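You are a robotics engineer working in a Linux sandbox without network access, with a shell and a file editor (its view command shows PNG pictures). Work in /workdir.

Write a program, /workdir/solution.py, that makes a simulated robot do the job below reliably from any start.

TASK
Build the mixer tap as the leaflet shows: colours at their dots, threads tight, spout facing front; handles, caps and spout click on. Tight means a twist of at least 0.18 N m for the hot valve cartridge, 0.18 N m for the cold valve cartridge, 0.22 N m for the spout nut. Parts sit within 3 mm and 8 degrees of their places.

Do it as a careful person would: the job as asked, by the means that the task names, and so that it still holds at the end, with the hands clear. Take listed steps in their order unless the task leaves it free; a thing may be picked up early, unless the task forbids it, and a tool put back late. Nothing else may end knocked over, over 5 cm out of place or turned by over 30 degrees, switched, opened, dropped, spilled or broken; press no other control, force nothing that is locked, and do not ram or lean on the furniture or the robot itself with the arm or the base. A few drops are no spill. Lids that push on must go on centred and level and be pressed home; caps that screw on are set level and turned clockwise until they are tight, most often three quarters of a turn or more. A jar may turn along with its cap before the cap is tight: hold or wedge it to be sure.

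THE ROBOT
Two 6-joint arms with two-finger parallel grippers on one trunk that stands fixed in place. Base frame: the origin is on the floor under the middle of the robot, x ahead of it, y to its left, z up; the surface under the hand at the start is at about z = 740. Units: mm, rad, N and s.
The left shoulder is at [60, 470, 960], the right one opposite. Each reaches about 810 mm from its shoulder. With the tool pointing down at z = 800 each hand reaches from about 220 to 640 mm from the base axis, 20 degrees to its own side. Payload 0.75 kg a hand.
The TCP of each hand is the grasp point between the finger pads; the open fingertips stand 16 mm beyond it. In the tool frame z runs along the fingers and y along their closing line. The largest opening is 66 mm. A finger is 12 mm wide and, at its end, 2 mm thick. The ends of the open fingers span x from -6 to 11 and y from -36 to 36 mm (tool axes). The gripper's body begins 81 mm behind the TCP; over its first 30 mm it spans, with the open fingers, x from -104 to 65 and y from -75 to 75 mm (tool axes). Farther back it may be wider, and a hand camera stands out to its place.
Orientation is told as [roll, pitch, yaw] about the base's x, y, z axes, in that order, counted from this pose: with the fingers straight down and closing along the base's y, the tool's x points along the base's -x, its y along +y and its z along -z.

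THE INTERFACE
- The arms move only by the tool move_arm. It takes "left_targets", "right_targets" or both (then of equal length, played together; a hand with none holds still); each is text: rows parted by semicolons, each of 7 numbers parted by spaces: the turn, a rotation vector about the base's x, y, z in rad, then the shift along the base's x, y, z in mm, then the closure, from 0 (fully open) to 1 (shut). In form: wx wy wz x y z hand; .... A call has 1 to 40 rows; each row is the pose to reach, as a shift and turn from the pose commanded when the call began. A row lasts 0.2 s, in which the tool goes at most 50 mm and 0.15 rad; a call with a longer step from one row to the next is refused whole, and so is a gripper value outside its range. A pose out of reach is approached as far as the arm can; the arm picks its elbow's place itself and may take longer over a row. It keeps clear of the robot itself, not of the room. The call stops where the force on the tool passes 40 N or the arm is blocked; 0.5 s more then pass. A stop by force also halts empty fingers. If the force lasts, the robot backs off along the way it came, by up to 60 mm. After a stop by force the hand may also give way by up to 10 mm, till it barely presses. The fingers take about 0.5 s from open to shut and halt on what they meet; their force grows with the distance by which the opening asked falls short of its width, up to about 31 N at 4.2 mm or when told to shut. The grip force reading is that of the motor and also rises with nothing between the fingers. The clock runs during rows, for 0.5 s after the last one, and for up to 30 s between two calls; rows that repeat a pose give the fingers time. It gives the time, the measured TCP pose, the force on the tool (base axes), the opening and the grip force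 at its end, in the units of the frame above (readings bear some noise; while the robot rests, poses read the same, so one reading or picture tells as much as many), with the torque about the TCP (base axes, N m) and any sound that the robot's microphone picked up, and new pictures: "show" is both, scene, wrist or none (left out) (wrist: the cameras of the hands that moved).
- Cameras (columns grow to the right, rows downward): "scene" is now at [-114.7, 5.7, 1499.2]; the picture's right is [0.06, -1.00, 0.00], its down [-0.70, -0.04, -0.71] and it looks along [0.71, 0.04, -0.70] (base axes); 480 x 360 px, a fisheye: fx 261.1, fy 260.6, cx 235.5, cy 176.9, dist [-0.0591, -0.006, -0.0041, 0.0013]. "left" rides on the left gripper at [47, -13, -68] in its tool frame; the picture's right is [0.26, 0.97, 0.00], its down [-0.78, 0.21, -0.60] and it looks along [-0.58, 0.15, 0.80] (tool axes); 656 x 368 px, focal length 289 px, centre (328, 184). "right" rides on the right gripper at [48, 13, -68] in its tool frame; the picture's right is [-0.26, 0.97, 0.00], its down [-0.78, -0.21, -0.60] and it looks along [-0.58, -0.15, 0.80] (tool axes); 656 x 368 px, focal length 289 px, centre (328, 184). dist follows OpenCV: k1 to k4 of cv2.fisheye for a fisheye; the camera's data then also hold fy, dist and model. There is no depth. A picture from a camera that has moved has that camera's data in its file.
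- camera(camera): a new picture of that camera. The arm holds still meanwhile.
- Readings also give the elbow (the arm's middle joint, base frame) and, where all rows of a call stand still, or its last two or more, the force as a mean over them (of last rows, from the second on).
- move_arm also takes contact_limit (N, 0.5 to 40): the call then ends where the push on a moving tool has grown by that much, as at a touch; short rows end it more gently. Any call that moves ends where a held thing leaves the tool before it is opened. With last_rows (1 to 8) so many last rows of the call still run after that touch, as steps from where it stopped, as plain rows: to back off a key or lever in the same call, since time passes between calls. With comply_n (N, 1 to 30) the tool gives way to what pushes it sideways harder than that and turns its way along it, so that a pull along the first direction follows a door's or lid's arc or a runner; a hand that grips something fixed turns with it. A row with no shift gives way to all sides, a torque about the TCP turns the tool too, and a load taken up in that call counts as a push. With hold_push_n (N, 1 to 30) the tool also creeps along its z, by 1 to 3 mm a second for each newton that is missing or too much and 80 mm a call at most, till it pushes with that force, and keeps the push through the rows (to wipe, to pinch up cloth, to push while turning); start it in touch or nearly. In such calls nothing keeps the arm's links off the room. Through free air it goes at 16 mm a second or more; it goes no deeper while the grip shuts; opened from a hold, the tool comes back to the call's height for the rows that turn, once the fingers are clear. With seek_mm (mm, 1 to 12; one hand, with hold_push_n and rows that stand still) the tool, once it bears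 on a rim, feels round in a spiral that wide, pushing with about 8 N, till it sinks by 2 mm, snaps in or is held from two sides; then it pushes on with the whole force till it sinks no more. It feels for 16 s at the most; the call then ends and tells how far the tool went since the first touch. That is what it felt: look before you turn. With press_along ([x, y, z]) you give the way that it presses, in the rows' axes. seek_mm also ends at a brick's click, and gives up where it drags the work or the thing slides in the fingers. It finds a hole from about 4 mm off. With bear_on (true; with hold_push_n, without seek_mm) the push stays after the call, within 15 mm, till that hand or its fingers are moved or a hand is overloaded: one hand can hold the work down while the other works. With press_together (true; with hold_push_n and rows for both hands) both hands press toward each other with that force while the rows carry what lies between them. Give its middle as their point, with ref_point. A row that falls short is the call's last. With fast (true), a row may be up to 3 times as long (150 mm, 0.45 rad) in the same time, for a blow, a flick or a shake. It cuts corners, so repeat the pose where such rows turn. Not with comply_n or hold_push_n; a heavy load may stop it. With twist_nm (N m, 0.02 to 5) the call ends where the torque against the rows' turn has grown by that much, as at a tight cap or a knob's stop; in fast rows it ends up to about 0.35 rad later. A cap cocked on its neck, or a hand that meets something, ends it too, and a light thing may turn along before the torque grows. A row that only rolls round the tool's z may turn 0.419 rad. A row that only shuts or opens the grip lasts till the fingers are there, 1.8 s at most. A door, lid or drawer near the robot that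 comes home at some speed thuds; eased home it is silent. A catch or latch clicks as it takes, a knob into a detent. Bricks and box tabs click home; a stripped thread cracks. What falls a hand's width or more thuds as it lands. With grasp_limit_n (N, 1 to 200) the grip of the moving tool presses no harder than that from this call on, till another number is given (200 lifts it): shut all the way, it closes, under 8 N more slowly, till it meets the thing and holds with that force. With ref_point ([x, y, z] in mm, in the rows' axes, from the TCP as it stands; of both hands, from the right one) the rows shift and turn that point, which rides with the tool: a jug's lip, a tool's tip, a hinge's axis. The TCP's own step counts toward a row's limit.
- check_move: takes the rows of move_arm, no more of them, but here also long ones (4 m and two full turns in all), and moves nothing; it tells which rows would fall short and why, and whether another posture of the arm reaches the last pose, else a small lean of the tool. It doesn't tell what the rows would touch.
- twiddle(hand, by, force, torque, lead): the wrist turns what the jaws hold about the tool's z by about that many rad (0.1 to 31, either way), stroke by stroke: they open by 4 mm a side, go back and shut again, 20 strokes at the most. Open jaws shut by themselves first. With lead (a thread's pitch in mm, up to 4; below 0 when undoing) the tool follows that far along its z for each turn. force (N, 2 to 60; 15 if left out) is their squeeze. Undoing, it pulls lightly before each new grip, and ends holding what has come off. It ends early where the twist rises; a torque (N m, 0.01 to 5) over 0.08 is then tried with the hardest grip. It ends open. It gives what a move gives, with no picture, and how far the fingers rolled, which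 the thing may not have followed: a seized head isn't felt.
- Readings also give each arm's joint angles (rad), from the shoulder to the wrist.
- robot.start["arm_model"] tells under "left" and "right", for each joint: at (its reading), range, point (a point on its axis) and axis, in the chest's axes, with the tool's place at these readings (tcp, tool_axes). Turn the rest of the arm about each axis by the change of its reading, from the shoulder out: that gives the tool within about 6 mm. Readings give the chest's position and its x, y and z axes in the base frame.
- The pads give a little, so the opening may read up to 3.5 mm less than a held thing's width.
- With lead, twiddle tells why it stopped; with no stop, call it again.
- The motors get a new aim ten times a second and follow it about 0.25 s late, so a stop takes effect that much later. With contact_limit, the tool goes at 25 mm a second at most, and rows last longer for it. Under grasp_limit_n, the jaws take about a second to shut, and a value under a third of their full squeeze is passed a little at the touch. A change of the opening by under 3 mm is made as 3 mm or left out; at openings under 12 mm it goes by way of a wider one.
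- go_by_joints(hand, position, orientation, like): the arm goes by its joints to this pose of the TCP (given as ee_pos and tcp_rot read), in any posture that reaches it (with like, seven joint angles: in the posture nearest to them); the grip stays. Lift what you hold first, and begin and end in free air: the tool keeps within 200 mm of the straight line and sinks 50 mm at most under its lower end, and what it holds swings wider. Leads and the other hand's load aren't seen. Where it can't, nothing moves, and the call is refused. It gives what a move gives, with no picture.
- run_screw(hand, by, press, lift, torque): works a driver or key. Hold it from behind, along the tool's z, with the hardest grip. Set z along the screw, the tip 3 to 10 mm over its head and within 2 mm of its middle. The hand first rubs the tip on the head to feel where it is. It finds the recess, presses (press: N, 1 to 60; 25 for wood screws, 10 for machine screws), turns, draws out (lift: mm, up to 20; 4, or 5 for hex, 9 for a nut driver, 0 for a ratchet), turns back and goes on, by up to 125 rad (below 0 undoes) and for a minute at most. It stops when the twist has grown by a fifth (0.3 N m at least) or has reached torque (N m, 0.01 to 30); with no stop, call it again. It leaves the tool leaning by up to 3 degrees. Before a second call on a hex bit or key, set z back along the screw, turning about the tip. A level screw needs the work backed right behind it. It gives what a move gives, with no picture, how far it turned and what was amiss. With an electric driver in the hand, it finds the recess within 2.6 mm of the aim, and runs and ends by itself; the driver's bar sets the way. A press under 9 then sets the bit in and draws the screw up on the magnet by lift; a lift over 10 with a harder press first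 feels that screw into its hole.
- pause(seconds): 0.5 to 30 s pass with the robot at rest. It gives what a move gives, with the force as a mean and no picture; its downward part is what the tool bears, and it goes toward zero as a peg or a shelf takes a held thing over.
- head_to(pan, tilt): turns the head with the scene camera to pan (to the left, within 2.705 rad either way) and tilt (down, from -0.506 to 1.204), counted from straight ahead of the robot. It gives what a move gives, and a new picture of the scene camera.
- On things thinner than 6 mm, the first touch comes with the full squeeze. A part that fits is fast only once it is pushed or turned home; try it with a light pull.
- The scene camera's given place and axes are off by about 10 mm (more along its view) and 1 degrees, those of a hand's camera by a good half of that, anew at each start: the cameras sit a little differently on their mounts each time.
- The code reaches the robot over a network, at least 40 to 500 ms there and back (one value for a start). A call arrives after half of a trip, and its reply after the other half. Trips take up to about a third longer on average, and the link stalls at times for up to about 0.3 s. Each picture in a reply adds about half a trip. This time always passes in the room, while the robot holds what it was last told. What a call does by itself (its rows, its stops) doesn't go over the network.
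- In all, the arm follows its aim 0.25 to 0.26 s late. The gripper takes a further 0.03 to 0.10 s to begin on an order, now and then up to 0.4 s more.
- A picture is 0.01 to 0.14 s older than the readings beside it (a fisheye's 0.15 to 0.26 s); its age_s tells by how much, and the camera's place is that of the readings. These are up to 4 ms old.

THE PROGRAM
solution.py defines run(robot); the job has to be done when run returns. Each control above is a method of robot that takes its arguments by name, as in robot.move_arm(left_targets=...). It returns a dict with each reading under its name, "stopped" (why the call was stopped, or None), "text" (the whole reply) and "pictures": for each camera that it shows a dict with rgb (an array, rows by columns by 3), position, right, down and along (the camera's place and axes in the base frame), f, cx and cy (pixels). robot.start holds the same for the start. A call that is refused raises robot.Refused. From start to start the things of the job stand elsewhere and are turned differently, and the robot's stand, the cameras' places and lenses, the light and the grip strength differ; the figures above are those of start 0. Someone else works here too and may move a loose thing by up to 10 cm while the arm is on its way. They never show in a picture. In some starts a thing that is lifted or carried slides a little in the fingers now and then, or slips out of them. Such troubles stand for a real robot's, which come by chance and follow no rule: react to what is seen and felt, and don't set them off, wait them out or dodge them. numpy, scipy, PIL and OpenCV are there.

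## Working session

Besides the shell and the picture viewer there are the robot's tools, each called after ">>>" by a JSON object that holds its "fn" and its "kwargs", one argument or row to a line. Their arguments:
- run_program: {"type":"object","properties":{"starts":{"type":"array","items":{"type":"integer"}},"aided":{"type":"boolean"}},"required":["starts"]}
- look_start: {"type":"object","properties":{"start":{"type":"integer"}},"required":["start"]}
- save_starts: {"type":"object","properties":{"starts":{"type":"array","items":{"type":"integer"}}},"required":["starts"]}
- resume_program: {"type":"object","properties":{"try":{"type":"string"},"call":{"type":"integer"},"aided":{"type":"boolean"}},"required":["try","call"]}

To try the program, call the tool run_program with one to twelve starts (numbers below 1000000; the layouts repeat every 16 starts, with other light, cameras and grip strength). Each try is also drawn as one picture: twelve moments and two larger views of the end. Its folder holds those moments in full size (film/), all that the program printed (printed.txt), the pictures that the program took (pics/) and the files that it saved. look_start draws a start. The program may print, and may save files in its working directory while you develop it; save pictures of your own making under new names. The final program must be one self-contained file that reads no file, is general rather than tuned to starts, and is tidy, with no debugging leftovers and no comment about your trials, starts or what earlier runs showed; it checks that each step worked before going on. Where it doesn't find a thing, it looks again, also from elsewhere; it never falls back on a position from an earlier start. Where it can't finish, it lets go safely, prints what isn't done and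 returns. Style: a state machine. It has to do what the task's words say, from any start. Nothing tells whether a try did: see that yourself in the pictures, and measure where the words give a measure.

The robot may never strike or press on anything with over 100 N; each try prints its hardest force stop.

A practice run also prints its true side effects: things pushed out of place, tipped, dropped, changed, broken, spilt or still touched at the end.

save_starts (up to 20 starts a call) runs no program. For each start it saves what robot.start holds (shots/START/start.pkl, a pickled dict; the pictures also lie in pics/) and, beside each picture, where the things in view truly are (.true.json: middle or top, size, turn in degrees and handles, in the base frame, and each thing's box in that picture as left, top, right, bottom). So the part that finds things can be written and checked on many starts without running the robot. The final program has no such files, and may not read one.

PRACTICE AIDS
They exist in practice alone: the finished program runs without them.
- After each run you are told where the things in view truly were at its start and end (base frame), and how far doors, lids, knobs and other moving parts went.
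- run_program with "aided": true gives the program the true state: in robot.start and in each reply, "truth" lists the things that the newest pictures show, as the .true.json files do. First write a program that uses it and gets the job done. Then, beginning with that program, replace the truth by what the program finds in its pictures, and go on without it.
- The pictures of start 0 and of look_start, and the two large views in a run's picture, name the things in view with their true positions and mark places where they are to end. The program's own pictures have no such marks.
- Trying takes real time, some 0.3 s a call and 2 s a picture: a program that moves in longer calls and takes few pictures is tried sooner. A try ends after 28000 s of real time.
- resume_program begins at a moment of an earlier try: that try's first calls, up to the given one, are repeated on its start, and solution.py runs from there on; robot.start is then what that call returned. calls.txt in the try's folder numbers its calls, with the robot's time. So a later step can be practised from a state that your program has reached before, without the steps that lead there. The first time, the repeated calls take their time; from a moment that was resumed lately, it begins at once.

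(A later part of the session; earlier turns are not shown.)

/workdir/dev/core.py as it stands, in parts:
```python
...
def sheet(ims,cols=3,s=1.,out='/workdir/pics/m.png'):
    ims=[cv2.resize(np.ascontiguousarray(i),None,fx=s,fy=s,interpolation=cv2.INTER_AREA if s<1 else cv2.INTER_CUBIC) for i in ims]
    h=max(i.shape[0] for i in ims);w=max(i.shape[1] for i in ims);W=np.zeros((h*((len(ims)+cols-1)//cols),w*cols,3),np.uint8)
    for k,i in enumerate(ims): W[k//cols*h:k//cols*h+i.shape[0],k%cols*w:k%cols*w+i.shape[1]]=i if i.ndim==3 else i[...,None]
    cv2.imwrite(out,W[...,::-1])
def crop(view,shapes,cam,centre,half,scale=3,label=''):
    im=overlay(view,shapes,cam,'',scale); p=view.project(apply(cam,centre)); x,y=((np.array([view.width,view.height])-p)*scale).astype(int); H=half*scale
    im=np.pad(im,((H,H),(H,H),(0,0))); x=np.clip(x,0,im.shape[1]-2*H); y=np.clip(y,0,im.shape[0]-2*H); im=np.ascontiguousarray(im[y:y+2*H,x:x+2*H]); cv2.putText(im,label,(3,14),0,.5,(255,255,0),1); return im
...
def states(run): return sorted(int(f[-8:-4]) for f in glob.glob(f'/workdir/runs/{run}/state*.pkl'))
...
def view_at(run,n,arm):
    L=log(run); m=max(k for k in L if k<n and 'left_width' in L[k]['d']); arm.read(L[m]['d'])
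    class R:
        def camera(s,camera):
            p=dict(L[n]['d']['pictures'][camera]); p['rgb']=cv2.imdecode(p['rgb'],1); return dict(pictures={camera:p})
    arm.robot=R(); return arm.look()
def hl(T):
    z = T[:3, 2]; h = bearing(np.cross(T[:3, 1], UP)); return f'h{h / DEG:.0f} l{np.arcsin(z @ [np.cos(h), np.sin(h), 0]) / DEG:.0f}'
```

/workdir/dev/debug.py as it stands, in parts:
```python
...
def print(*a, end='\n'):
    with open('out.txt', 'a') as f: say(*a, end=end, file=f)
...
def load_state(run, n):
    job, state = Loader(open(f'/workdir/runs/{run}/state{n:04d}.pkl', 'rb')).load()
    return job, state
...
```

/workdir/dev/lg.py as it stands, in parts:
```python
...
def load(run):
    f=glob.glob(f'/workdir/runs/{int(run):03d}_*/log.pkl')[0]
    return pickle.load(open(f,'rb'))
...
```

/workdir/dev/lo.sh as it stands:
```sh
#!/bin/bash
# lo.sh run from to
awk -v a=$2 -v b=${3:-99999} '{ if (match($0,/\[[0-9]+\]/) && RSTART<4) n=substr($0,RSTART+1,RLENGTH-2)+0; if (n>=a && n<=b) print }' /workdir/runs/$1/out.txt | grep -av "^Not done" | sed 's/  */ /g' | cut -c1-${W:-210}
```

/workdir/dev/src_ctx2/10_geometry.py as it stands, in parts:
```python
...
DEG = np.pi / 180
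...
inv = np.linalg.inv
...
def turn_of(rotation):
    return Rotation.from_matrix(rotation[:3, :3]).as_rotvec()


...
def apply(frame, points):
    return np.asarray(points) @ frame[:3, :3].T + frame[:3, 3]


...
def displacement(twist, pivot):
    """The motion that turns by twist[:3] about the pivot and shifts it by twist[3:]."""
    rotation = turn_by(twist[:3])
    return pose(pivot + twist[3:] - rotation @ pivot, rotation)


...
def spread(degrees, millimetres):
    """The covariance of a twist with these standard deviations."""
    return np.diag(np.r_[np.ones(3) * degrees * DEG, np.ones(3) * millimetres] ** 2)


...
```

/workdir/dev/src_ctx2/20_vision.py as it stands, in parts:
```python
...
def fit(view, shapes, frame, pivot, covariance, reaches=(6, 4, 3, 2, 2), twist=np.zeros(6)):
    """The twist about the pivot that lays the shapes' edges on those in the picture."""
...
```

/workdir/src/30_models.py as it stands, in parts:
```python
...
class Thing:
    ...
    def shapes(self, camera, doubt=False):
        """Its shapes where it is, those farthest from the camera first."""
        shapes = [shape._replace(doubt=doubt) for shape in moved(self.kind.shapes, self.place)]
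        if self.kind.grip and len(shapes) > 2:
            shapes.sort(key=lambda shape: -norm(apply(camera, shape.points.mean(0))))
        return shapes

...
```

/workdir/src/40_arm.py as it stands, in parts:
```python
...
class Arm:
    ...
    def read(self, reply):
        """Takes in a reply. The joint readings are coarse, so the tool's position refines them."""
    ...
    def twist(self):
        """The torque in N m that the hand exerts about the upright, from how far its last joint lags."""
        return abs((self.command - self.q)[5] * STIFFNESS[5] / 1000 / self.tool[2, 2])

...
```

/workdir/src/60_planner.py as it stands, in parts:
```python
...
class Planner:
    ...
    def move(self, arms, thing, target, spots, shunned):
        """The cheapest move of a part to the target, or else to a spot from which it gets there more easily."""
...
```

```bash
cd /workdir; W=150 dev/lo.sh 032_start0 40 | grep -av "fit see_body\|^$\|FETCH\|CARRY\|INSERT \|close w\|~~ *$" | cut -c1-130 | awk '!/stroke/ || ++c%3==0' | head -230
```

```text
 [41] fit see_part 0.73 36 r[ 0. 0. -1.4] t[-0.7 1.8 -0.1]
 [41] found [('blue handle', [343.0, -38.0, 759.0])] 0.4
 [43] found [('shroud', [302.0, -133.0, 766.0])] 0.1
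 [47] fit see_part 0.46 26 r[0. 0. 0.9] t[-2.9 2.1 -0. ]
 [47] found [('nut', [627.0, -297.0, 753.0])] 0.1
[47] t=102 CHOOSE seal
 plan left 0.1 at [341. 153. 744.] pick h-60 l-0 put h-39 l0 to [497. 187. 789.] cpu 1.9
 [50] fit see_part 1.00 50 r[-0. -0. -0.] t[ 0. -0.2 -0.1]
 [54] come miss [ 0.2 -0.2 -0.5] a0.2
 [57] fit see_held 1.00 30 r[0. 0. 0.] t[ 1. -0. 0.]
 [57] fit see_held 1.00 30 r[-0.1 -0.9 -0. ] t[-0.5 0.1 0.9]
 [60] fit see_held 1.00 29 r[-0.1 -0.1 0.2] t[-0.1 0.1 0.3]
 [64] come foot [-0.4 0.6 50.6] tilt 0.1
 [65] steer foot [ 0.1 -0.2 50.5] tilt 0.4
 [66] steer foot [ 0.5 -0.5 49.5] tilt 0.4
[69] t=146 INSPECT seal
 [70] fit inspect 0.98 50 r[-0.2 -0.1 -0.7] t[ 0.3 -0.3 -0.2]
 truth [('valve seal', [490.0, 176.0, 790.0], 0, 175.0)]
[70] t=146 CHOOSE seal
 plan left 0.7 at [319. 239. 744.] pick h-40 l-20 put h151 l-20 to [499. 35. 789.] cpu 0.9
 [72] fit see_part 1.00 49 r[-0. -0. -0.] t[ 0.6 -0.3 -0.4]
 [78] come miss [ 0.1 -0.4 -0.1] a0.1
 [81] fit see_held 0.90 26 r[-0. 0. -0.] t[0.8 0. 0. ]
 [81] fit see_held 1.00 27 r[-0.1 -0.4 -0.1] t[-0.7 0.1 1.3]
 [84] fit see_held 1.00 28 r[-0.1 -1.1 -0. ] t[-0.7 0.1 1. ]
 [88] come foot [-0. 0.4 50.9] tilt 0.2
 [89] steer foot [-0.2 0.3 49.3] tilt 0.3
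[92] t=180 INSPECT seal
 [93] fit inspect 1.00 49 r[ 0.6 -0.4 -0.2] t[ 0.3 -0. -1.1]
 truth [('valve seal', [490.0, 24.0, 790.0], 0, 34.0), ('valve seal', [490.0, 176.0, 790.0], 0, 175.0)]
[93] t=180 CHOOSE red cartridge
 plan left 6.7 at [645. 397. 753.] pick h-60 l12 put h0 l10 to [257. 40. 753.] cpu 4.3
 [95] fit see_part 0.79 79 r[2.9 1.7 4.2] t[ 0.2 -0.3 1.2]
 [100] come miss [ 0.1 0.5 -0.3] a0.3
 [103] fit see_held 0.38 41 r[-0.2 6.9 -0.9] t[ 0.7 -0.2 0.7]
[104] t=201 LAY_DOWN red cartridge
 [106] fit see_held 0.50 56 r[ 0. -2.4 0.1] t[ 1.1 -0.2 -1. ]
 [109] come miss [-0.1 -0.2 0.3] a0.6
[112] t=215 CHOOSE red cartridge
 plan left 3.3 at [280. 40. 753.] pick h180 l30 put h-179 l-60 to [497. 187. 783.] cpu 4.9
 [114] fit see_part 0.85 86 r[-0. -2. 1.] t[ 1.7 -8.8 -0.3]
[114] t=226 CHOOSE red cartridge
 plan left 3.2 at [282. 31. 753.] pick h-179 l28 put h-179 l-60 to [497. 187. 783.] cpu 4.6
 [116] fit see_part 0.85 86 r[ 0. -0.4 -0.2] t[0.1 0.1 0.1]
 [119] come miss [ 0.4 1.3 -2.5] a0.4
 [122] fit see_held 0.66 64 r[ 0.2 -1.9 0.4] t[-1.1 -0.2 2.3]
 [125] fit see_held 0.73 71 r[0.1 0.4 0.1] t[ 0.2 -0. 0.2]
 [129] come foot [-0.8 0.9 51.1] tilt 0.9
 [130] steer foot [-1.5 0.1 46.6] tilt 0.8
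 [131] steer foot [-0.9 -0.1 46. ] tilt 0.2
 [132] bear F0 foot [-0.8 -0.2 46.1] tilt 0.2
[135] t=259 SCREW red cartridge
 [176] stroke z0.1 4 4 5 1 6 1 6 10 14 
 [227] stroke z-1.8 2 2 5 8 5 3 11 12 7 
 [254] fit inspect 0.96 69 r[-0.9 -0.1 -0.7] t[-0.5 -0.3 0.6]
 truth [('hot valve cartridge', [490.0, 176.0, 809.0], 0, -172.0), ('cold valve cartridge', [414.0, 149.0, 757.0], 74, 141.0)]
[254] t=480 CHOOSE blue cartridge
 plan left 6.4 at [417. 161. 753.] pick h-30 l0 put h-48 l0 to [265. 137. 753.] cpu 4.4
 [256] fit see_part 0.69 70 r[-2.1 -3.7 1.8] t[-1.4 1.7 0.2]
 [260] come miss [-0.4 0.4 0.5] a0.7
 [263] fit see_held 0.37 40 r[ 0. 0.8 -0.3] t[-1.6 -0.1 2.1]
[264] t=497 LAY_DOWN blue cartridge
 [266] fit see_held 0.41 43 r[-0. 1.4 -0.3] t[-0.5 0.4 0.5]
 [269] come miss [0.4 0.2 0. ] a0.6
[272] t=507 CHOOSE blue cartridge
 plan left 2.7 at [280. 120. 753.] pick h-48 l-40 put h1 l50 to [499. 35. 783.] cpu 0.6
 [274] fit see_part 0.92 91 r[-2.5 -2.3 -1.9] t[ 7. 2.6 -0.3]
[274] t=509 CHOOSE blue cartridge
 plan left 2.5 at [287. 123. 753.] pick h-50 l-37 put h1 l50 to [499. 35. 783.] cpu 0.5
 [276] fit see_part 0.93 98 r[0. 0. 0.1] t[ 0.2 0.1 -0.2]
 [283] come miss [0.9 0.1 0.3] a0.7
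 [286] fit see_held 0.76 96 r[-0.5 -0.6 0.6] t[ 1.2 -0.5 -0.6]
 [289] fit see_held 0.76 95 r[ 0.3 -0.8 -0.3] t[0.3 0.2 0.1]
 [292] come foot [-0.5 0.3 52.9] tilt 0.1
 [293] steer foot [-0.4 0.5 48.1] tilt 0.1
 [294] steer foot [-0.5 -0. 44.3] tilt 0.1
 [295] bear F0 foot [-0.3 -0.2 44.2] tilt 0.0
[298] t=542 SCREW blue cartridge
 [316] stroke z-1.7 8(xy1.9) 5 12 10 9 
 [356] stroke z-0.3 2 16 12 16 3 
 [397] stroke z-2.5 4 4 4 8 11 
 [438] stroke z-0.3 7 6 19 25 20 
 [477] stroke z0.6 25 21 23 21 18 
 [498] fit inspect 0.81 79 r[-0.5 -0.8 1.3] t[-0.9 0.5 0.9]
 truth [('hot valve cartridge', [490.0, 176.0, 809.0], 0, -172.0), ('cold valve cartridge', [490.0, 24.0, 809.0], 0, 132.0)]
[498] t=881 CHOOSE gland ring
 plan left 0.6 at [477. 337. 744.] pick h-20 l-10 put h-159 l-10 to [498. 111. 798.] cpu 1.2
 [500] fit see_part 1.00 97 r[ 0.1 -0. -0. ] t[ 1.1 -0.2 0.6]
 [507] come miss [-0.7 0.7 -0.9] a1.3
 [510] fit see_held 0.98 113 r[ 0.1 -3. -0. ] t[0.7 0.2 2.2]
 [513] fit see_held 0.76 87 r[0.6 0.9 0.1] t[ 0.1 -0.2 -0.5]
 [517] come foot [-0.1 0.4 61.3] tilt 0.9
 [518] steer foot [ 0.2 -0. 59.8] tilt 0.9
 [519] steer foot [ 0.8 -0. 59. ] tilt 0.9
 [520] steer foot [ 0.8 -0.1 58.7] tilt 1.1
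 [521] bear F0 foot [ 1.4 -0.4 58.3] tilt 0.1
[524] t=922 INSPECT gland ring
 [525] fit inspect 0.99 97 r[-0.2 -1.7 -0.3] t[ 0.8 -0.1 0.7]
 truth [('nylon gland ring', [491.0, 100.0, 801.0], 0, -2.0)]
[525] t=922 CHOOSE nut
 plan right 3.4 at [ 627. -297. 753.] pick h50 l10 put h70 l10 to [280. 40. 740.] cpu 2.6
 [529] fit see_part 0.83 86 r[ 0. -0. -0.] t[1.5 0. 0.5]
 [532] come miss [ 0.4 -0.6 -1.1] a0.4
 [535] fit see_held 0.84 102 r[-0.4 0. 0.3] t[0.6 0.1 1.9]
[536] t=953 LAY_DOWN nut
 [538] fit see_held 0.91 111 r[ 0.3 -0.1 0.1] t[-0. -0. 0.1]
 [541] come miss [ 0.2 -0.5 0.7] a0.4
[544] t=968 CHOOSE nut
 plan left 0.2 at [280. 40. 753.] pick h-120 l10 put h-39 l10 to [498. 111. 794.] cpu 1.0
 [549] fit see_part 0.90 90 r[ 0. -0. -0.] t[ 0.5 -1.2 -0.3]
 [556] come miss [1.6 0.7 0.2] a0.3
 [559] fit see_held 0.95 111 r[-0. -0. -0.1] t[-1.7 0. 1. ]
 [562] fit see_held 0.92 107 r[-0. 0.3 -0. ] t[ 0.1 0. -0. ]
 [569] come foot [-0.7 0.4 66.4] tilt 0.8
 [570] steer foot [ 1. -1. 64.8] tilt 0.6
 [571] steer foot [-1. 1.3 57.3] tilt 1.5
 [572] bear F0 foot [ 0.6 -0.4 55.9] tilt 0.1
 [573] bear F0 foot [ 0.4 -0.1 55.2] tilt 0.0
[576] t=1025 SCREW nut
 [598] stroke z-2.0 3 3 0 4 3 8 7(xy1.9) 7(xy1.7) 
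 [647] stroke z-3.7 5(xy2.1) 7(xy2.3) 1(xy2.1) 6(xy2.1) 4(xy1.8) 10(xy2.1) 6(xy2.1) 1(xy2.0) 
 [701] stroke z-2.5 12 30 10 18(z-1.2) 28 14 14 30 
 [751] stroke z-0.9 31(xy1.9) [757] t=1354 INSPECT nut
 [758] fit inspect 0.85 88 r[-0.3 -0.4 0.6] t[ 0.2 0.1 -0.7]
 truth [('spout nut', [490.0, 100.0, 798.0], 0, -98.0)]
[758] t=1354 CHOOSE shroud
 plan left 0.1 at [603. 261. 766.] pick h-20 l10 put h-39 l10 to [497. 187. 782.] cpu 1.4
 [760] fit see_part 1.00 75 r[-0. -0.1 -0. ] t[ 0.4 -0.6 1. ]
 [764] come miss [-0.7 -0.3 -1.8] a0.7
 [767] fit see_held 0.74 61 r[-0.3 1.5 0. ] t[1.2 0.1 1.6]
 [770] fit see_held 0.95 80 r[-0.2 -1.9 0. ] t[ 0.5 -0.1 -0.2]
 [777] come foot [ 1.1 0.7 67.5] tilt 1.1
 [778] steer foot [ 1.9 0.2 65.2] tilt 1.0
 [779] steer foot [ 0.1 0. 61.5] tilt 1.5
 [780] bear F0 foot [ 1.4 0.4 57. ] tilt 0.2
 [781] bear F0 foot [ 1.2 0. 53.6] tilt 0.5
 [782] bear F0 foot [ 1. -0.2 50.9] tilt 0.1
 [783] bear F0 foot [ 1.8 0.1 47.6] tilt 0.4
 [784] bear F0 foot [ 1.6 0.1 45.2] tilt 0.5
 [785] bear F0 foot [ 1.3 0. 43.1] tilt 0.2
 [786] bear F0 foot [ 2.5 -1. 43.1] tilt 0.6
[789] t=1397 INSPECT shroud
 [790] fit inspect 0.76 59 r[-1. -0.1 0.8] t[ 0.8 -0.3 0.6]
 truth [('chrome shroud', [491.0, 176.0, 801.0], 0, -107.0), ('chrome shroud', [291.0, -142.0, 759.0], 0, -52.0)]
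[790] t=1397 CHOOSE shroud
 plan right 1.1 at [ 302. -133. 766.] pick h50 l-30 put h-149 l-30 to [499. 35. 782.] cpu 0.8
 [794] fit see_part 0.78 62 r[ 0. -0. 0.] t[-0. 0.1 -0.3]
 [799] come miss [ 0. 0.5 -1.5] a0.7
 [802] fit see_held 0.95 95 r[-0. 0.8 -0.1] t[0.1 0. 1.1]
 [805] fit see_held 0.87 86 r[ 0.1 -1.6 0. ] t[-0.2 -0. -0.3]
 [808] come foot [-1. -0.5 67.5] tilt 0.3
 [809] steer foot [-0.6 0.3 64.7] tilt 0.2
 [810] steer foot [-0.1 0.1 59.8] tilt 0.2
 [811] bear F0 foot [-0.6 -0.5 56.3] tilt 0.3
 [812] bear F0 foot [-1.1 -1. 53.2] tilt 0.2
 [813] bear F0 foot [-0.1 -0.6 50.4] tilt 0.1
 [814] bear F0 foot [-0.9 -0.9 46.2] tilt 0.0
 [815] bear F0 foot [ 0.1 -0.1 43.1] tilt 0.1
 [816] bear F0 foot [ 0.6 0.5 41.9] tilt 0.3
[819] t=1452 INSPECT shroud
 [820] fit inspect 0.76 66 r[ 0.6 -1.6 0.5] t[ 0.2 -0.2 2.2]
 truth [('chrome shroud', [491.0, 176.0, 801.0], 0, -107.0), ('chrome shroud', [491.0, 24.0, 801.0], 0, 108.0)]
[820] t=1452 CHOOSE red handle
 plan left 2.6 at [652. 116. 759.] pick h-29 l30 put h46 l30 to [497. 187. 826.] cpu 0.1
 [825] fit see_part 0.68 55 r[ 0. 0. -0.2] t[ 0.4 -1.2 -0.6]
 [828] come miss [-1.2 1.7 -5. ] a0.7
 [831] fit see_held 0.58 44 r[0. 0.2 0. ] t[ 1.2 -0.1 -0.7]
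 [834] fit see_held 0.61 45 r[-0.4 3.3 0.3] t[-1.1 0.1 2.6]
 [838] come foot [ 1.1 0.1 100.7] tilt 2.2
 [839] steer foot [ 1.7 -0.4 97.9] tilt 2.6
 [840] steer foot [ 1.1 -0.2 96.2] tilt 2.9
 [841] bear F0 foot [ 0.9 0.6 95.6] tilt 0.1
 [842] bear F4 foot [ 0.8 1.3 90.5] tilt 0.9
 [843] bear F4 foot [ 0.9 1.2 90. ] tilt 1.0
 [844] bear F8 foot [ 1.2 0.8 88.5] tilt 2.4
 [845] bear F8 foot [ 1.1 0.8 88.3] tilt 2.5
 [846] bear F12 foot [ 1. 0.8 87.9] tilt 3.4
 [847] bear F16 foot [ 1. 0.4 86.4] tilt 5.0
 [848] bear F16 foot [ 0.9 0.3 86.1] tilt 5.2
 [849] ~~ heard: snap
 [849] bear F20 foot [ 0.3 -0.2 83.5] tilt 6.9
[852] t=1512 INSPECT red handle
 [853] fit inspect 0.89 75 r[-0.2 0.1 4.6] t[ 0.7 1.1 -2.3]
 truth [('hot cross handle', [490.0, 176.0, 841.0], 0, -85.0), ('cold cross handle', [334.0, -47.0, 755.0], 0, 126.0)]
[853] t=1512 CHOOSE blue handle
 plan left 0.6 at [343. -38. 759.] pick h-20 l20 put h-44 l20 to [499. 35. 826.] cpu 0.1
 [855] fit see_part 0.53 46 r[ 0. -0. -1.2] t[-0.5 -0.2 -0.1]
 [859] come miss [ 0.7 -0.1 -0.5] a1.1
 [862] fit see_held 0.68 51 r[-0. 0.3 0.9] t[-1.7 0.3 3.1]
 [865] fit see_held 0.78 59 r[0.3 0. 0. ] t[-0.1 0.2 0.1]
 [867] come foot [ -0.8 -0.1 101.2] tilt 0.4
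 [868] steer foot [ 0.4 -0.3 98.2] tilt 0.3
 [869] steer foot [ 0.9 -1.1 97.4] tilt 0.5
 [870] steer foot [-0.2 0.4 89.2] tilt 0.5
 [871] bear F0 foot [ 0.1 0.2 87.5] tilt 0.3
 [872] bear F0 foot [ 0.1 0.2 87.5] tilt 0.3
 [873] bear F4 foot [-0.2 0.4 86.6] tilt 0.0
 [874] bear F8 foot [-0.6 0.6 86.5] tilt 0.1
 [875] bear F12 foot [-0.5 0.6 86.5] tilt 0.0
 [876] bear F16 foot [-0.5 0.8 86.3] tilt 0.1
 [877] ~~ heard: snap
 [877] bear F20 foot [-1.1 1. 85.1] tilt 0.3
[880] t=1550 INSPECT blue handle
 [881] fit inspect 0.86 74 r[ 0.5 0.6 -1.8] t[ 0.5 -0.7 -2.4]
 truth [('hot cross handle', [490.0, 176.0, 841.0], 0, -85.0), ('cold cross handle', [490.0, 24.0, 841.0], 0, 88.0)]
[881] t=1550 CHOOSE red cap
 plan left 2.3 at [462. 447. 745.] pick h-0 l-10 put h41 l-10 to [497. 187. 850.] cpu 1.5
 [883] fit see_part 0.85 47 r[0. 0. 0.] t[ 1.8 -0.9 0.2]
 [886] come miss [ 0.1 0.4 -0. ] a0.8
 [889] fit see_held 0.33 17 r[-0. -2.2 -0. ] t[-0.2 0. 1.4]
 [892] fit see_held 0.42 22 r[ 0. -8.9 0. ] t[ 1.6 0.1 -1.4]
 [899] come foot [ 0.5 0.2 119.2] tilt 0.7
 [900] steer foot [ 1.4 0.6 115.1] tilt 0.9
 [901] steer foot [ 1.5 0.7 113.6] tilt 1.0
 [902] steer foot [ 1.6 0.6 112.8] tilt 1.3
 [903] bear F0 foot [ 1.7 0.5 112.9] tilt 0.2
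 [904] bear F4 foot [ 1.7 1. 111.8] tilt 0.8
 [905] bear F4 foot [ 1.8 1. 111.8] tilt 0.8
 [906] ~~ heard: snap
 [906] bear F8 foot [ 1.5 1.2 111.2] tilt 1.4
[909] t=1590 INSPECT red cap
 [910] fit inspect 0.77 44 r[ 0.8 -0.4 0.4] t[-0.2 -0.3 0.7]
 truth [('hot index cap', [490.0, 176.0, 856.0], 0, 145.0)]
[910] t=1590 CHOOSE blue cap
 plan left 2.9 at [377. 102. 745.] pick h-110 l20 put h-49 l20 to [499. 35. 850.] cpu 1.3
 [912] fit see_part 0.98 53 r[0. 0. 0.] t[0.4 0.1 0. ]
 [916] come miss [ 0.3 0.4 -0.5] a1.2
 [919] fit see_held 0.95 40 r[ 0.1 2.2 -0. ] t[ 1.5 -0.1 -0.3]
 [922] fit see_held 0.98 42 r[ 0.3 -0.5 -0.1] t[ 0. -0. 0.]
 [929] come foot [ 0.7 -0.2 118.5] tilt 1.0
```

```bash
cd /workdir; cat > dev/f.sh <<'E'
#!/bin/bash
# f.sh run from to : compact log
W=${W:-150} /workdir/dev/lo.sh $1 $2 $3 | grep -av "^$\|t=[0-9]* \(FETCH\|CARRY\|INSERT\)\|close w"
E
chmod +x dev/f.sh; dev/f.sh 032_start0 929 | tail -22; for r in 032_start1 032_start4 032_start13; do echo == $r; grep -a "^[A-Z_]*: " runs/$r/out.txt | cut -c1-120 | uniq -c | head -12; grep -an "^[A-Z_]*: " -B1 runs/$r/out.txt | grep -ao "\[[0-9]*\]" | head -8 | tr '\n' ' '; done; dev/lo.sh 032_start0 0 | grep -a stroke | cut -c1-100 | sed -n '5,7p;17,21p;26,34p'
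```

```text
[943] t=1651 SURVEY spout
SURVEY: the spout was not found
[945] t=1658 RECOVER spout
[945] t=1658 SURVEY spout
SURVEY: the spout was not found
[946] t=1660 RECOVER spout
[946] t=1660 SURVEY spout
SURVEY: the spout was not found
[947] t=1661 RECOVER spout
[947] t=1661 SURVEY spout
SURVEY: the spout was not found
[948] t=1662 RECOVER spout
[948] t=1662 SURVEY spout
SURVEY: the spout was not found
[949] t=1663 RECOVER spout
[949] t=1663 SURVEY spout
SURVEY: the spout was not found
[950] t=1664 RECOVER spout
[950] t=1664 SURVEY spout
SURVEY: the spout was not found
[951] t=1666 RECOVER spout
[951] t=1666 FINISH spout
== 032_start1
      1 FETCH: the nut is not where it was
      6 SURVEY: the nut was not found
[502] [537] [] [572] [] [607] [] [642] == 032_start4
      2 FETCH: the blue cartridge is not where it was
      4 SURVEY: the blue cartridge was not found
[283] [352] [393] [] [434] [] [475] [] == 032_start13
      1 FETCH: the left arm was stopped: stopped in row 5 (left hand): the held thing left the tool; the commanded pose is now t
      1 CARRY: the tap's body was not seen
[96] [305]  [210] stroke z-3.3 6 6 5 7 8 6 11 8 7 
 [227] stroke z-1.8 2 2 5 8 5 3 11 12 7 
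 [245] stroke z-0.5 7 27 37 [253] t=480 INSPECT red cartridge
 [423] stroke z-1.4 9 1 8 9 11 
 [438] stroke z-0.3 7 6 19 25 20 
 [451] stroke z1.1 23 24 23 18 17 
 [464] stroke z-2.4 30(xy2.0) 23 20 26 18 
 [477] stroke z0.6 25 21 23 21 18 
 [630] stroke z-0.2 0 1 1 2 1 1 5 7 
 [647] stroke z-3.7 5(xy2.1) 7(xy2.3) 1(xy2.1) 6(xy2.1) 4(xy1.8) 10(xy2.1) 6(xy2.1) 1(xy2.0) 
 [663] stroke z0.1 3 7(xy1.5) 7(xy1.6) 2(xy1.5) 3 4 8 5 
 [683] stroke z0.9 5 15 5 11 1 9 6 24(xy1.6) 
 [701] stroke z-2.5 12 30 10 18(z-1.2) 28 14 14 30 
 [717] stroke z-1.2 19 35 9 16 35 9 19 30(xy2.5) 
 [734] stroke z-3.1 26 30(xy2.5) 4 27 36 2 22(xy1.5) 31 
 [751] stroke z-0.9 31(xy1.9) [757] t=1354 INSPECT nut
```

```bash
cd /workdir; dev/f.sh 032_start0 929 944 | tail -12; echo; dev/f.sh 032_start1 455 505; echo; dev/f.sh 032_start4 255 356 | cut -c1-120| grep -av "see_body\|found \[\]"; echo;  dev/f.sh 032_start13 85 99; dev/f.sh 032_start13 295 308; dev/lo.sh 032_start1 0 | grep -a "stroke" | cut -c1-70 | awk 'NR>5'
```

```text
[936] t=1629 INSPECT blue cap
 [937] fit see_body 1.00 71 r[ 0. 0. -0.] t[-0. -0. 0.1]
 [937] fit inspect 0.70 39 r[ 0.8 -0.5 0.1] t[-0.4 -0.2 0. ]
 truth [('cold index cap', [490.0, 24.0, 856.0], 0, 2.0)]
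[937] t=1629 CHOOSE spout
 plan right 4.2 at [ 596. -204. 848.] pick h-100 l-50 put h-99 l-50 to [498. 111. 778.] cpu 1.1
 [940] fit see_body 0.91 20 r[ 0. -0. -0.] t[0.5 0. 0. ]
 [940] fit see_part 0.26 40 r[ 0. 0.2 -1.2] t[-1.2 0.5 -1. ]
FETCH: the spout is not where it was
[940] t=1646 RECOVER spout
[943] t=1651 SURVEY spout
SURVEY: the spout was not found

 [455] come miss [-0.2 -0.3 -0.4] a0.4
 [458] fit see_held 0.93 150 r[ 0. -0.3 0.1] t[ 0.4 -0. 0.3]
 [461] fit see_held 0.90 145 r[-0.2 0. 0.2] t[-0. 0. 0.]
 [461] fit see_body 0.82 290 r[-0.1 -0.1 0. ] t[-0. 0.2 -0.1]
 [464] come foot [ 0.5 -0. 65. ] tilt 0.6
 [465] steer foot [ 2.4 1.6 63.4] tilt 0.5
 [466] steer foot [ 2.2 1.2 62.6] tilt 0.9
 [467] steer foot [ 1.8 1. 62.1] tilt 1.1
 [468] bear F0 foot [ 2.1 1.2 60.4] tilt 0.3
 [469] bear F0 foot [ 2.2 0.9 60.1] tilt 0.5
[472] t=980 SCREW nut
 [474] fit see_body 0.96 231 r[-0. -0. 0.] t[-0.1 0.2 0. ]
 [478] stroke z-0.8 5(xy2.2) 3(xy2.2) 4(xy2.8) 7(xy3.8) 9(xy4.9) 0(xy4.3) 12(xy7.2) 13(xy5.7) 13(xy5.4)(z2.1) 
[497] t=1032 RECOVER nut
[498] t=1034 SURVEY nut
[500] t=1044 CHOOSE nut
 plan right 0.0 at [ 488. -146. 806.] pick h40 l0 put h40 l0 to [ 488. -146. 794.] cpu 0.7
 [502] fit see_body 0.84 298 r[-0. -0. -0.] t[-0.1 0.1 0.3]
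 [502] fit see_part 0.14 19 r[-0. -0. 0.] t[-5.1 3.5 -0. ]
FETCH: the nut is not where it was
[502] t=1053 RECOVER nut
[505] t=1060 SURVEY nut

 [257] fit see_held 0.57 82 r[-0.3 -4.2 0.4] t[-0. -0.3 0.9]
 [260] fit see_held 0.86 126 r[-0. 4.3 0. ] t[ 1.6 -0.5 -1.7]
 [264] come foot [-0.7 0.5 51.3] tilt 1.2
 [265] steer foot [ 0.3 -0.5 51. ] tilt 0.5
 [266] steer foot [ 1.2 -1. 50.7] tilt 0.2
 [267] steer foot [ 1.4 -1.3 50.8] tilt 0.2
 [268] bear F0 foot [ 1.5 -1.6 50.9] tilt 0.2
[271] t=482 SCREW blue cartridge
[278] t=495 RECOVER blue cartridge
[279] t=497 SURVEY blue cartridge
[281] t=506 CHOOSE blue cartridge
 plan left 0.1 at [495. 75. 806.] pick h-40 l10 put h-40 l10 to [495. 75. 783.] cpu 1.3
 [283] fit see_part 0.10 8 r[-0. -0. 0.] t[-0. 0.2 -0. ]
FETCH: the blue cartridge is not where it was
[283] t=516 RECOVER blue cartridge
[286] t=522 SURVEY blue cartridge
 [290] fit see_part 0.79 38 r[ 0. -0. -0.7] t[-1.6 3.6 0. ]
 [290] found [('blue cartridge', [336.0, 14.0, 753.0])] 0.2
[290] t=538 CHOOSE blue cartridge
 plan left 6.2 at [336. 14. 753.] pick h-59 l1 put h156 l0 to [259. 89. 753.] cpu 5.5
 [294] fit see_part 0.80 84 r[ 3.9 2.4 -0.3] t[-0.2 0.1 0.5]
 [301] come miss [ 0.4 -0.2 0.6] a0.6
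 [304] fit see_held 0.45 62 r[-0. 2.5 -1.4] t[ 0.1 -0.1 -0.5]
[305] t=576 LAY_DOWN blue cartridge
 [307] fit see_held 0.62 84 r[-0.1 7.4 -0.8] t[ 0.5 -0.3 1.2]
 [311] come miss [ 0.1 -0.6 0.8] a0.8
[314] t=590 CHOOSE blue cartridge
 plan left 3.0 at [280. 80. 753.] pick h-24 l-20 put h-10 l70 to [495. 75. 783.] cpu 0.8
 [316] fit see_part 0.69 78 r[-0.2 -0.4 -0.7] t[-3.6 -1.5 0.2]
 [320] come miss [-0.1 1. -1.6] a0.5
 [323] fit see_held 0.47 64 r[-0. -1.8 -0. ] t[-0.5 0.1 1.1]
 [326] fit see_held 0.80 113 r[-0.4 -3. 0.9] t[ 1.5 -0.7 -2.2]
 [330] come foot [-1.1 0.3 50.4] tilt 0.6
 [331] steer foot [-0.2 -2. 50. ] tilt 0.4
 [332] steer foot [ 0.5 -2.3 50.3] tilt 0.6
 [333] steer foot [ 0.5 -1.7 50.1] tilt 0.8
 [334] bear F0 foot [ 0.6 -1.8 50.2] tilt 0.7
 [337] ~~ heard: thud, thud
[337] t=626 SCREW blue cartridge
[345] t=639 RECOVER blue cartridge
[346] t=641 SURVEY blue cartridge
 [350] found [('blue cap', [348.0, 135.0, 745.0])] 0.0
[350] t=657 CHOOSE blue cartridge
 plan left 0.1 at [495. 75. 806.] pick h-40 l10 put h-40 l10 to [495. 75. 783.] cpu 1.1
 [352] fit see_part 0.10 8 r[-0. -0. -0.] t[ 0.2 1.7 -0. ]
FETCH: the blue cartridge is not where it was
[352] t=661 RECOVER blue cartridge
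[355] t=666 SURVEY blue cartridge

 [86] fit see_body 0.00 0 r[0. 0. 0.] t[0. 0. 0.]
 [86] fit see_part 0.88 97 r[ 0.3 -6. -0.2] t[-0.9 -0.2 0.2]
 [92] come miss [ 0.3 0.1 -1.9] a0.1
 [95] fit see_held 0.64 86 r[ 0.1 1. -0.4] t[ 0.8 -0.2 -1.7]
 [96] ~~ stopped in row 5 (left hand): the held thing left the tool; the commanded pose is now the measured one
FETCH: the left arm was stopped: stopped in row 5 (left hand): the held thing left the tool; the commanded pose is now the measured one
[96] t=225 RECOVER red cartridge
[98] t=228 SURVEY red cartridge
 [296] fit see_body 1.00 37 r[ 0. -0. -0.1] t[-0.2 -0.3 0. ]
 [296] fit see_part 0.83 91 r[-2.9 -0.3 -1.1] t[-0.9 0.7 0.2]
 [299] come miss [-0.4 -0.7 -1.9] a0.6
 [302] fit see_held 0.61 89 r[ 0.3 2.7 -0.7] t[ 1.2 0. -0.8]
 [305] fit see_held 0.64 91 r[-0.1 0.9 0.1] t[ 0. -0.2 -0.5]
 [305] fit see_body 1.00 2 r[-0. 0. -0.] t[-0. -0.2 -0.1]
CARRY: the tap's body was not seen
[305] t=631 RECOVER blue cartridge
[306] t=634 FINISH blue cartridge
 [192] stroke z-3.1 10(xy2.3) 7(xy2.3) 19(xy2.2) 8(xy2.4) 5(xy2.4) 3(x
 [206] stroke z-1.7 0(xy1.8) 6(xy1.8) 3(xy1.7) 8(xy1.9) 2(xy1.8) 2 
 [220] stroke z-1.6 15 19 2 4 3 3 
 [235] stroke z-3.3 6(xy2.2) 8(xy2.2) 6(xy2.1) 1(xy2.2) 3(xy2.0) 22(xy
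 [249] stroke z-3.9 28 26(xy1.9) 25 29 42 [259] t=546 INSPECT red cart
 [311] stroke z-0.9 6 9 6 3 7 8 5 9 11 
 [328] stroke z-2.2 3 3 10 3 11 8 8 9 6 
 [346] stroke z0.2 3 7 8 10 13 6 6 7 6 
 [363] stroke z-2.1 8 7 10 9 4 3 10 12 9 
 [380] stroke z-1.9 1 7 5 9 9 8 5 7 13 
 [397] stroke z-1.0 10 3 5 10 6 6 12 12 11 
 [414] stroke z-2.8 11 35 38 [422] t=894 INSPECT blue cartridge
 [478] stroke z-0.8 5(xy2.2) 3(xy2.2) 4(xy2.8) 7(xy3.8) 9(xy4.9) 0(xy4
 [495] stroke z1.0 SCREW: the right fingers did not close well on the 
```

```bash
cd /workdir; ls runs/032_start4 | grep "^o02[56]\|^o032" | tr '\n' ' '; python dev/sh.py 032_start4 254_1 257_0 260_0 316_1 323_0 326_0 -c 3 -s 0.8 --crop 380,100,1000,736
```

```text
o0250_0.jpg o0250_1.jpg o0257_0.jpg o0260_0.jpg o0260_1.jpg o0323_0.jpg o0326_0.jpg o0326_1.jpg 5 (1018, 1488, 3)
```

View /workdir/pics/m.png

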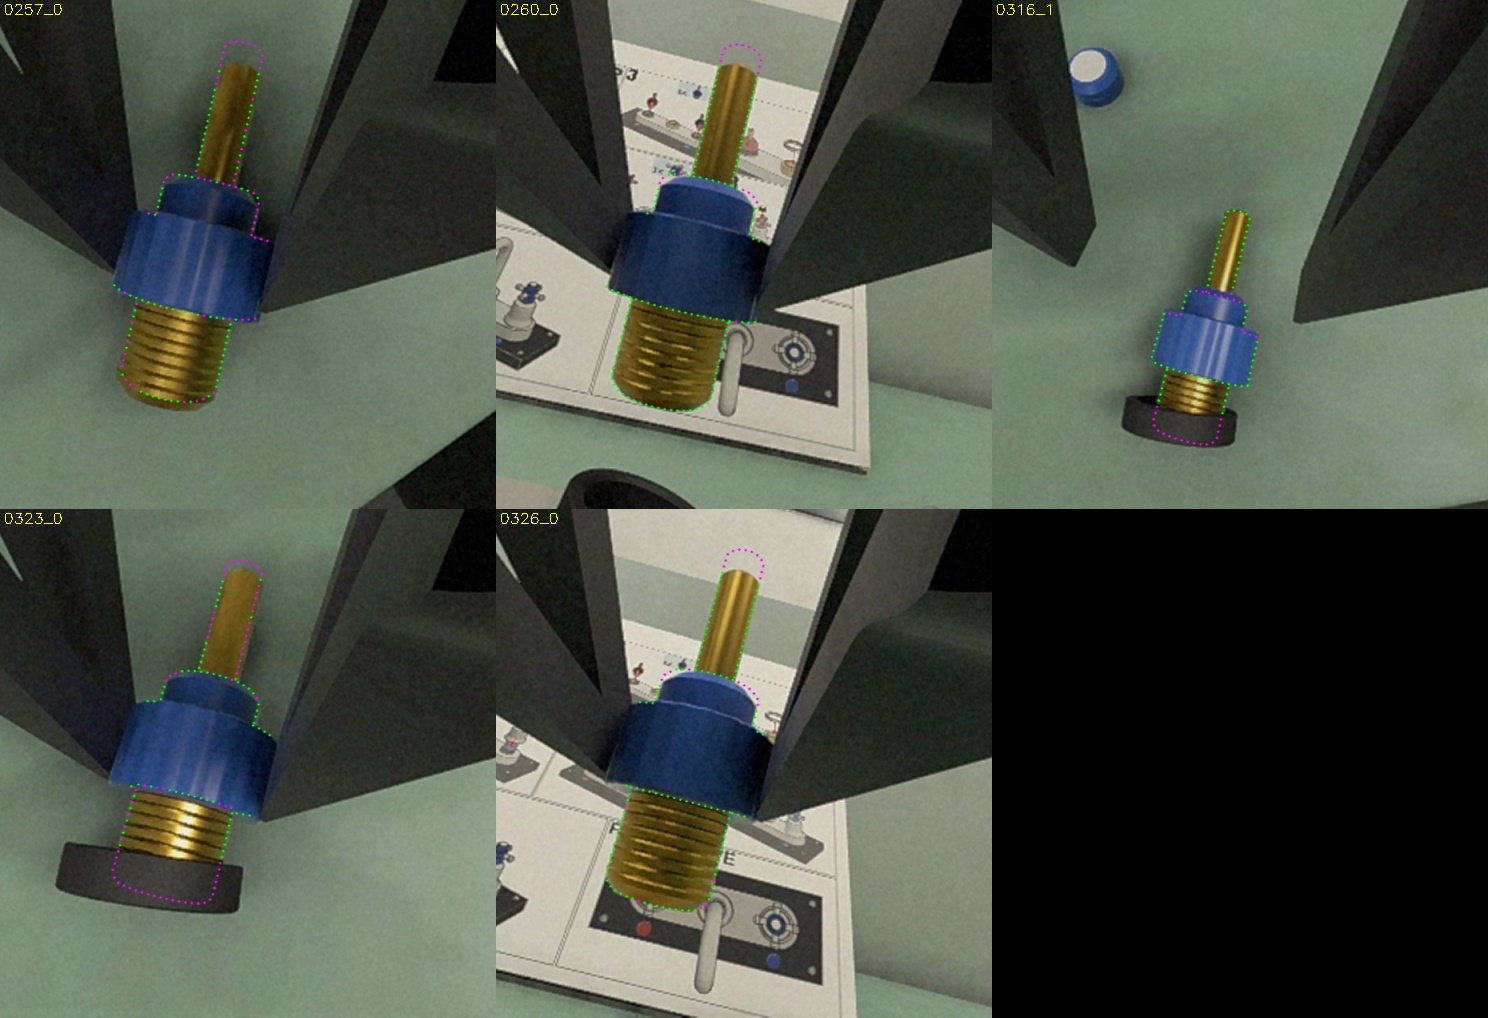

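```bash
cd /workdir; cat > dev/t44.py <<'E'
exec(open('/workdir/dev/core.py').read())
ims=[]
for run,n,ns in (('032_start4',258,(257,260)),('032_start4',324,(326,)),('032_start0',123,(122,125)),('032_start0',287,(289,))):
    S=[s for s in states(run) if s>=n and load_state(run,s)[1]=='carry'][0]
    job,_=load_state(run,S); arm=job.arm; held=job.held
    for k in ns:
        v=view_at(run,k,arm); sh=held.shapes(arm.eye,True); res=[]
        for r in range(-15,16,5):
            for z in (-4,0,4):
                for x in (-3,0,3):
                    m=fit(v,sh,arm.eye,held.middle,spread([2,15,2],[6,1,6]),twist=np.array([0,r*DEG,0,x,0,z])); res.append(m)
        m=max(res,key=lambda m:m.share); print(run,k,hl(job.move.put),round(m.share,2),m.twist[:3]/DEG,m.twist[3:],'sd',np.sqrt(np.diag(inv(m.information)))*[57,57,57,1,1,1],'foot',(apply(displacement(m.twist,held.middle),held.place[:3,3])-held.place[:3,3])@held.place[:3,:3], held.middle)
        ims.append(crop(v,sh,arm.eye@displacement(m.twist,held.middle),held.middle,135,2,str(k)))
sheet(ims,3,.85)
E
python dev/t44.py
```

```text
032_start4 257 h-10 l60 0.71 [ 0.39  3.02 -0.79] [ 0.94 -0.01  2.44] sd [1.72 0.34 0.92 0.09 0.06 0.2 ] foot [ 0.42 -0.36 -2.01] [ 2.82  0.   11.06]
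032_start4 260 h-10 l60 0.84 [-0.15 -0.31  0.62] [ 1.47 -0.76 -0.76] sd [1.69 0.48 0.99 0.1  0.06 0.22] foot [-1.28 -0.52 -0.88] [ 2.82  0.   11.06]
032_start4 326 h-10 l70 0.81 [-0.31 -4.98  1.  ] [ 1.01 -0.62 -1.29] sd [1.75 0.55 0.85 0.09 0.06 0.2 ] foot [ 0.44 -0.2  -0.41] [ 2.54 -0.    9.38]
032_start0 122 h-179 l-60 0.73 [-0.1  -2.72 -0.35] [-0.89 -0.39  2.26] sd [1.72 0.47 0.9  0.25 0.13 0.37] foot [ 0.42  0.24 -1.87] [2.45 0.   9.51]
032_start0 125 h-179 l-60 0.79 [-1.25  4.1  -2.02] [-0.76 -0.41  1.88] sd [1.59 0.35 1.07 0.2  0.11 0.29] foot [ 2.9  -0.53 -1.51] [2.45 0.   9.51]
032_start0 289 h1 l50 0.82 [-0.43  1.12 -0.29] [ 1.98 -0.71 -2.61] sd [1.49 0.6  1.24 0.15 0.08 0.33] foot [-3.72 -0.67  0.21] [ 1.98  0.   11.44]
```

View /workdir/pics/m.png

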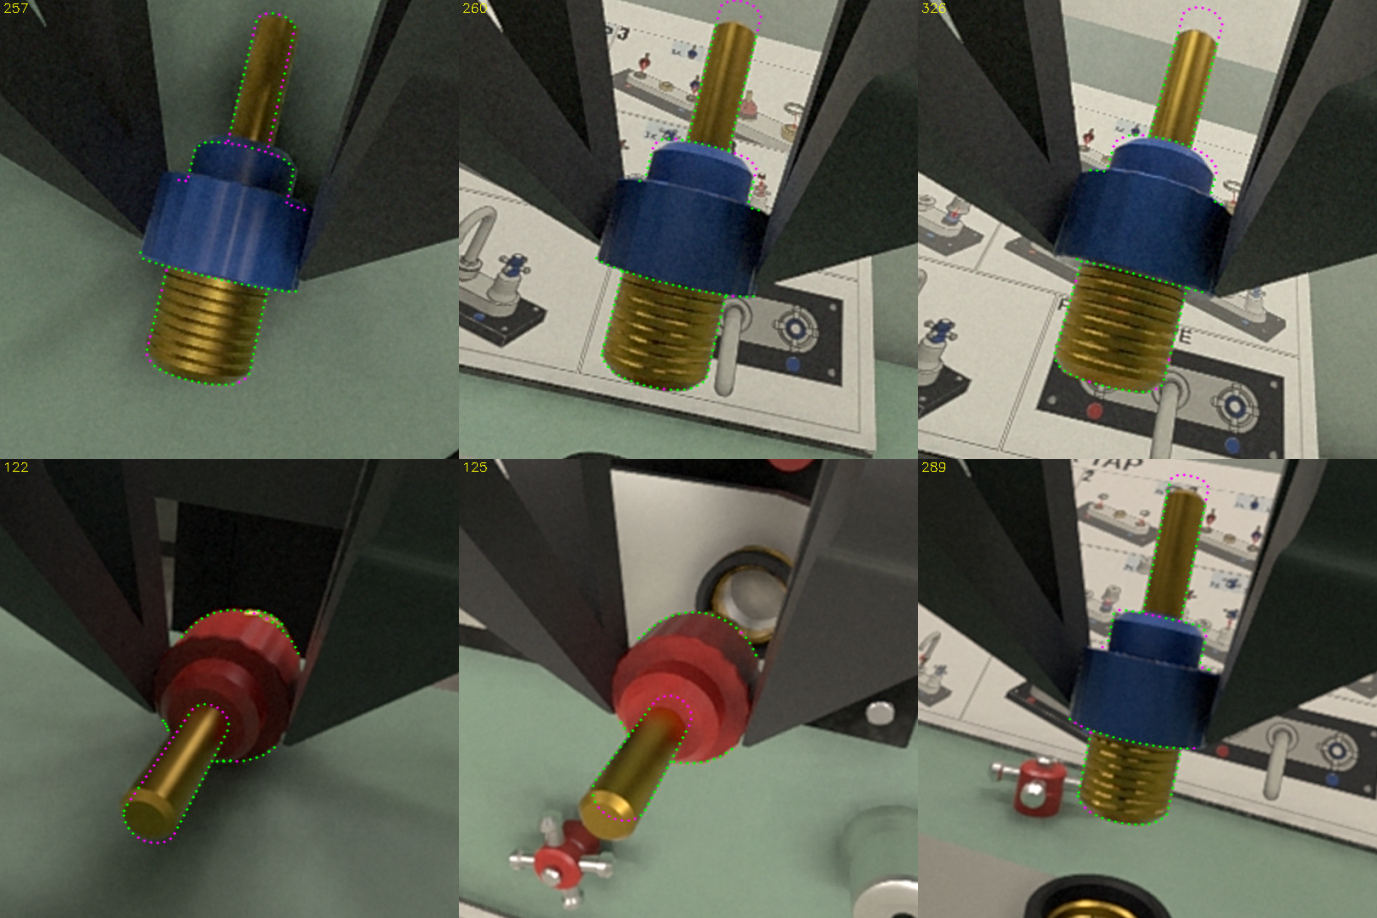

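```bash
cd /workdir; python - <<'E'
import json
d=json.load(open('/workdir/shots/1/pics/000_scene.true.json')); d=d if isinstance(d,list) else d['things']
for t in d: print(t['name'],t['size'],t['foot_top_z'])
E
cat > dev/t45.py <<'E'
exec(open('/workdir/dev/core.py').read())
ims=[]
for run,n,k in (('032_start4',258,260),('032_start4',324,326),('032_start0',287,289),('032_start13',303,305)):
    S=[s for s in states(run) if s>=n and load_state(run,s)[1]=='carry'][0]
    job,_=load_state(run,S); arm=job.arm; held=job.held
    v=view_at(run,k,arm); print(v.focal, arm.eye[:3,3], inv(arm.eye)[:3,3], turn_of(arm.eye)/DEG)
    ims.append(crop(v,[],arm.eye,apply(held.place,[0,0,28]),115,4,str(k))[:,220:-220])
sheet(ims,4,.8)
E
python dev/t45.py
```

```text
valve seal [30.0, 30.0, 7.0] [740.0, 747.0]
chrome shroud [44.0, 44.0, 39.0] [740.0, 779.0]
valve seal [30.0, 30.0, 7.0] [740.0, 747.0]
chrome shroud [44.0, 44.0, 39.0] [740.0, 779.0]
nylon gland ring [34.0, 34.0, 7.0] [740.0, 747.0]
spout nut [44.0, 44.0, 21.0] [740.0, 761.0]
swan neck spout [27.0, 105.0, 164.0] [751.0, 918.0]
hot valve cartridge [27.0, 27.0, 62.0] [740.0, 767.0]
cold valve cartridge [27.0, 27.0, 62.0] [740.0, 767.0]
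hot cross handle [56.0, 56.0, 29.0] [740.0, 769.0]
cold cross handle [56.0, 56.0, 29.0] [740.0, 769.0]
hot index cap [19.0, 19.0, 11.0] [740.0, 751.0]
cold index cap [19.0, 19.0, 11.0] [740.0, 751.0]
289.4 [ 3.76  1.93 74.38] [ 43.04 -15.46 -58.81] [ 30.91  23.68 -72.31]
289.4 [ 3.76  1.93 74.38] [ 43.04 -15.46 -58.81] [ 30.91  23.68 -72.31]
289.4 [ 3.96  5.43 86.04] [ 52.54 -18.32 -65.98] [ 31.04  23.78 -72.13]
289.4 [ 1.63 -4.05 77.  ] [ 40.76 -12.51 -64.27] [ 31.11  23.9  -72.49]
```

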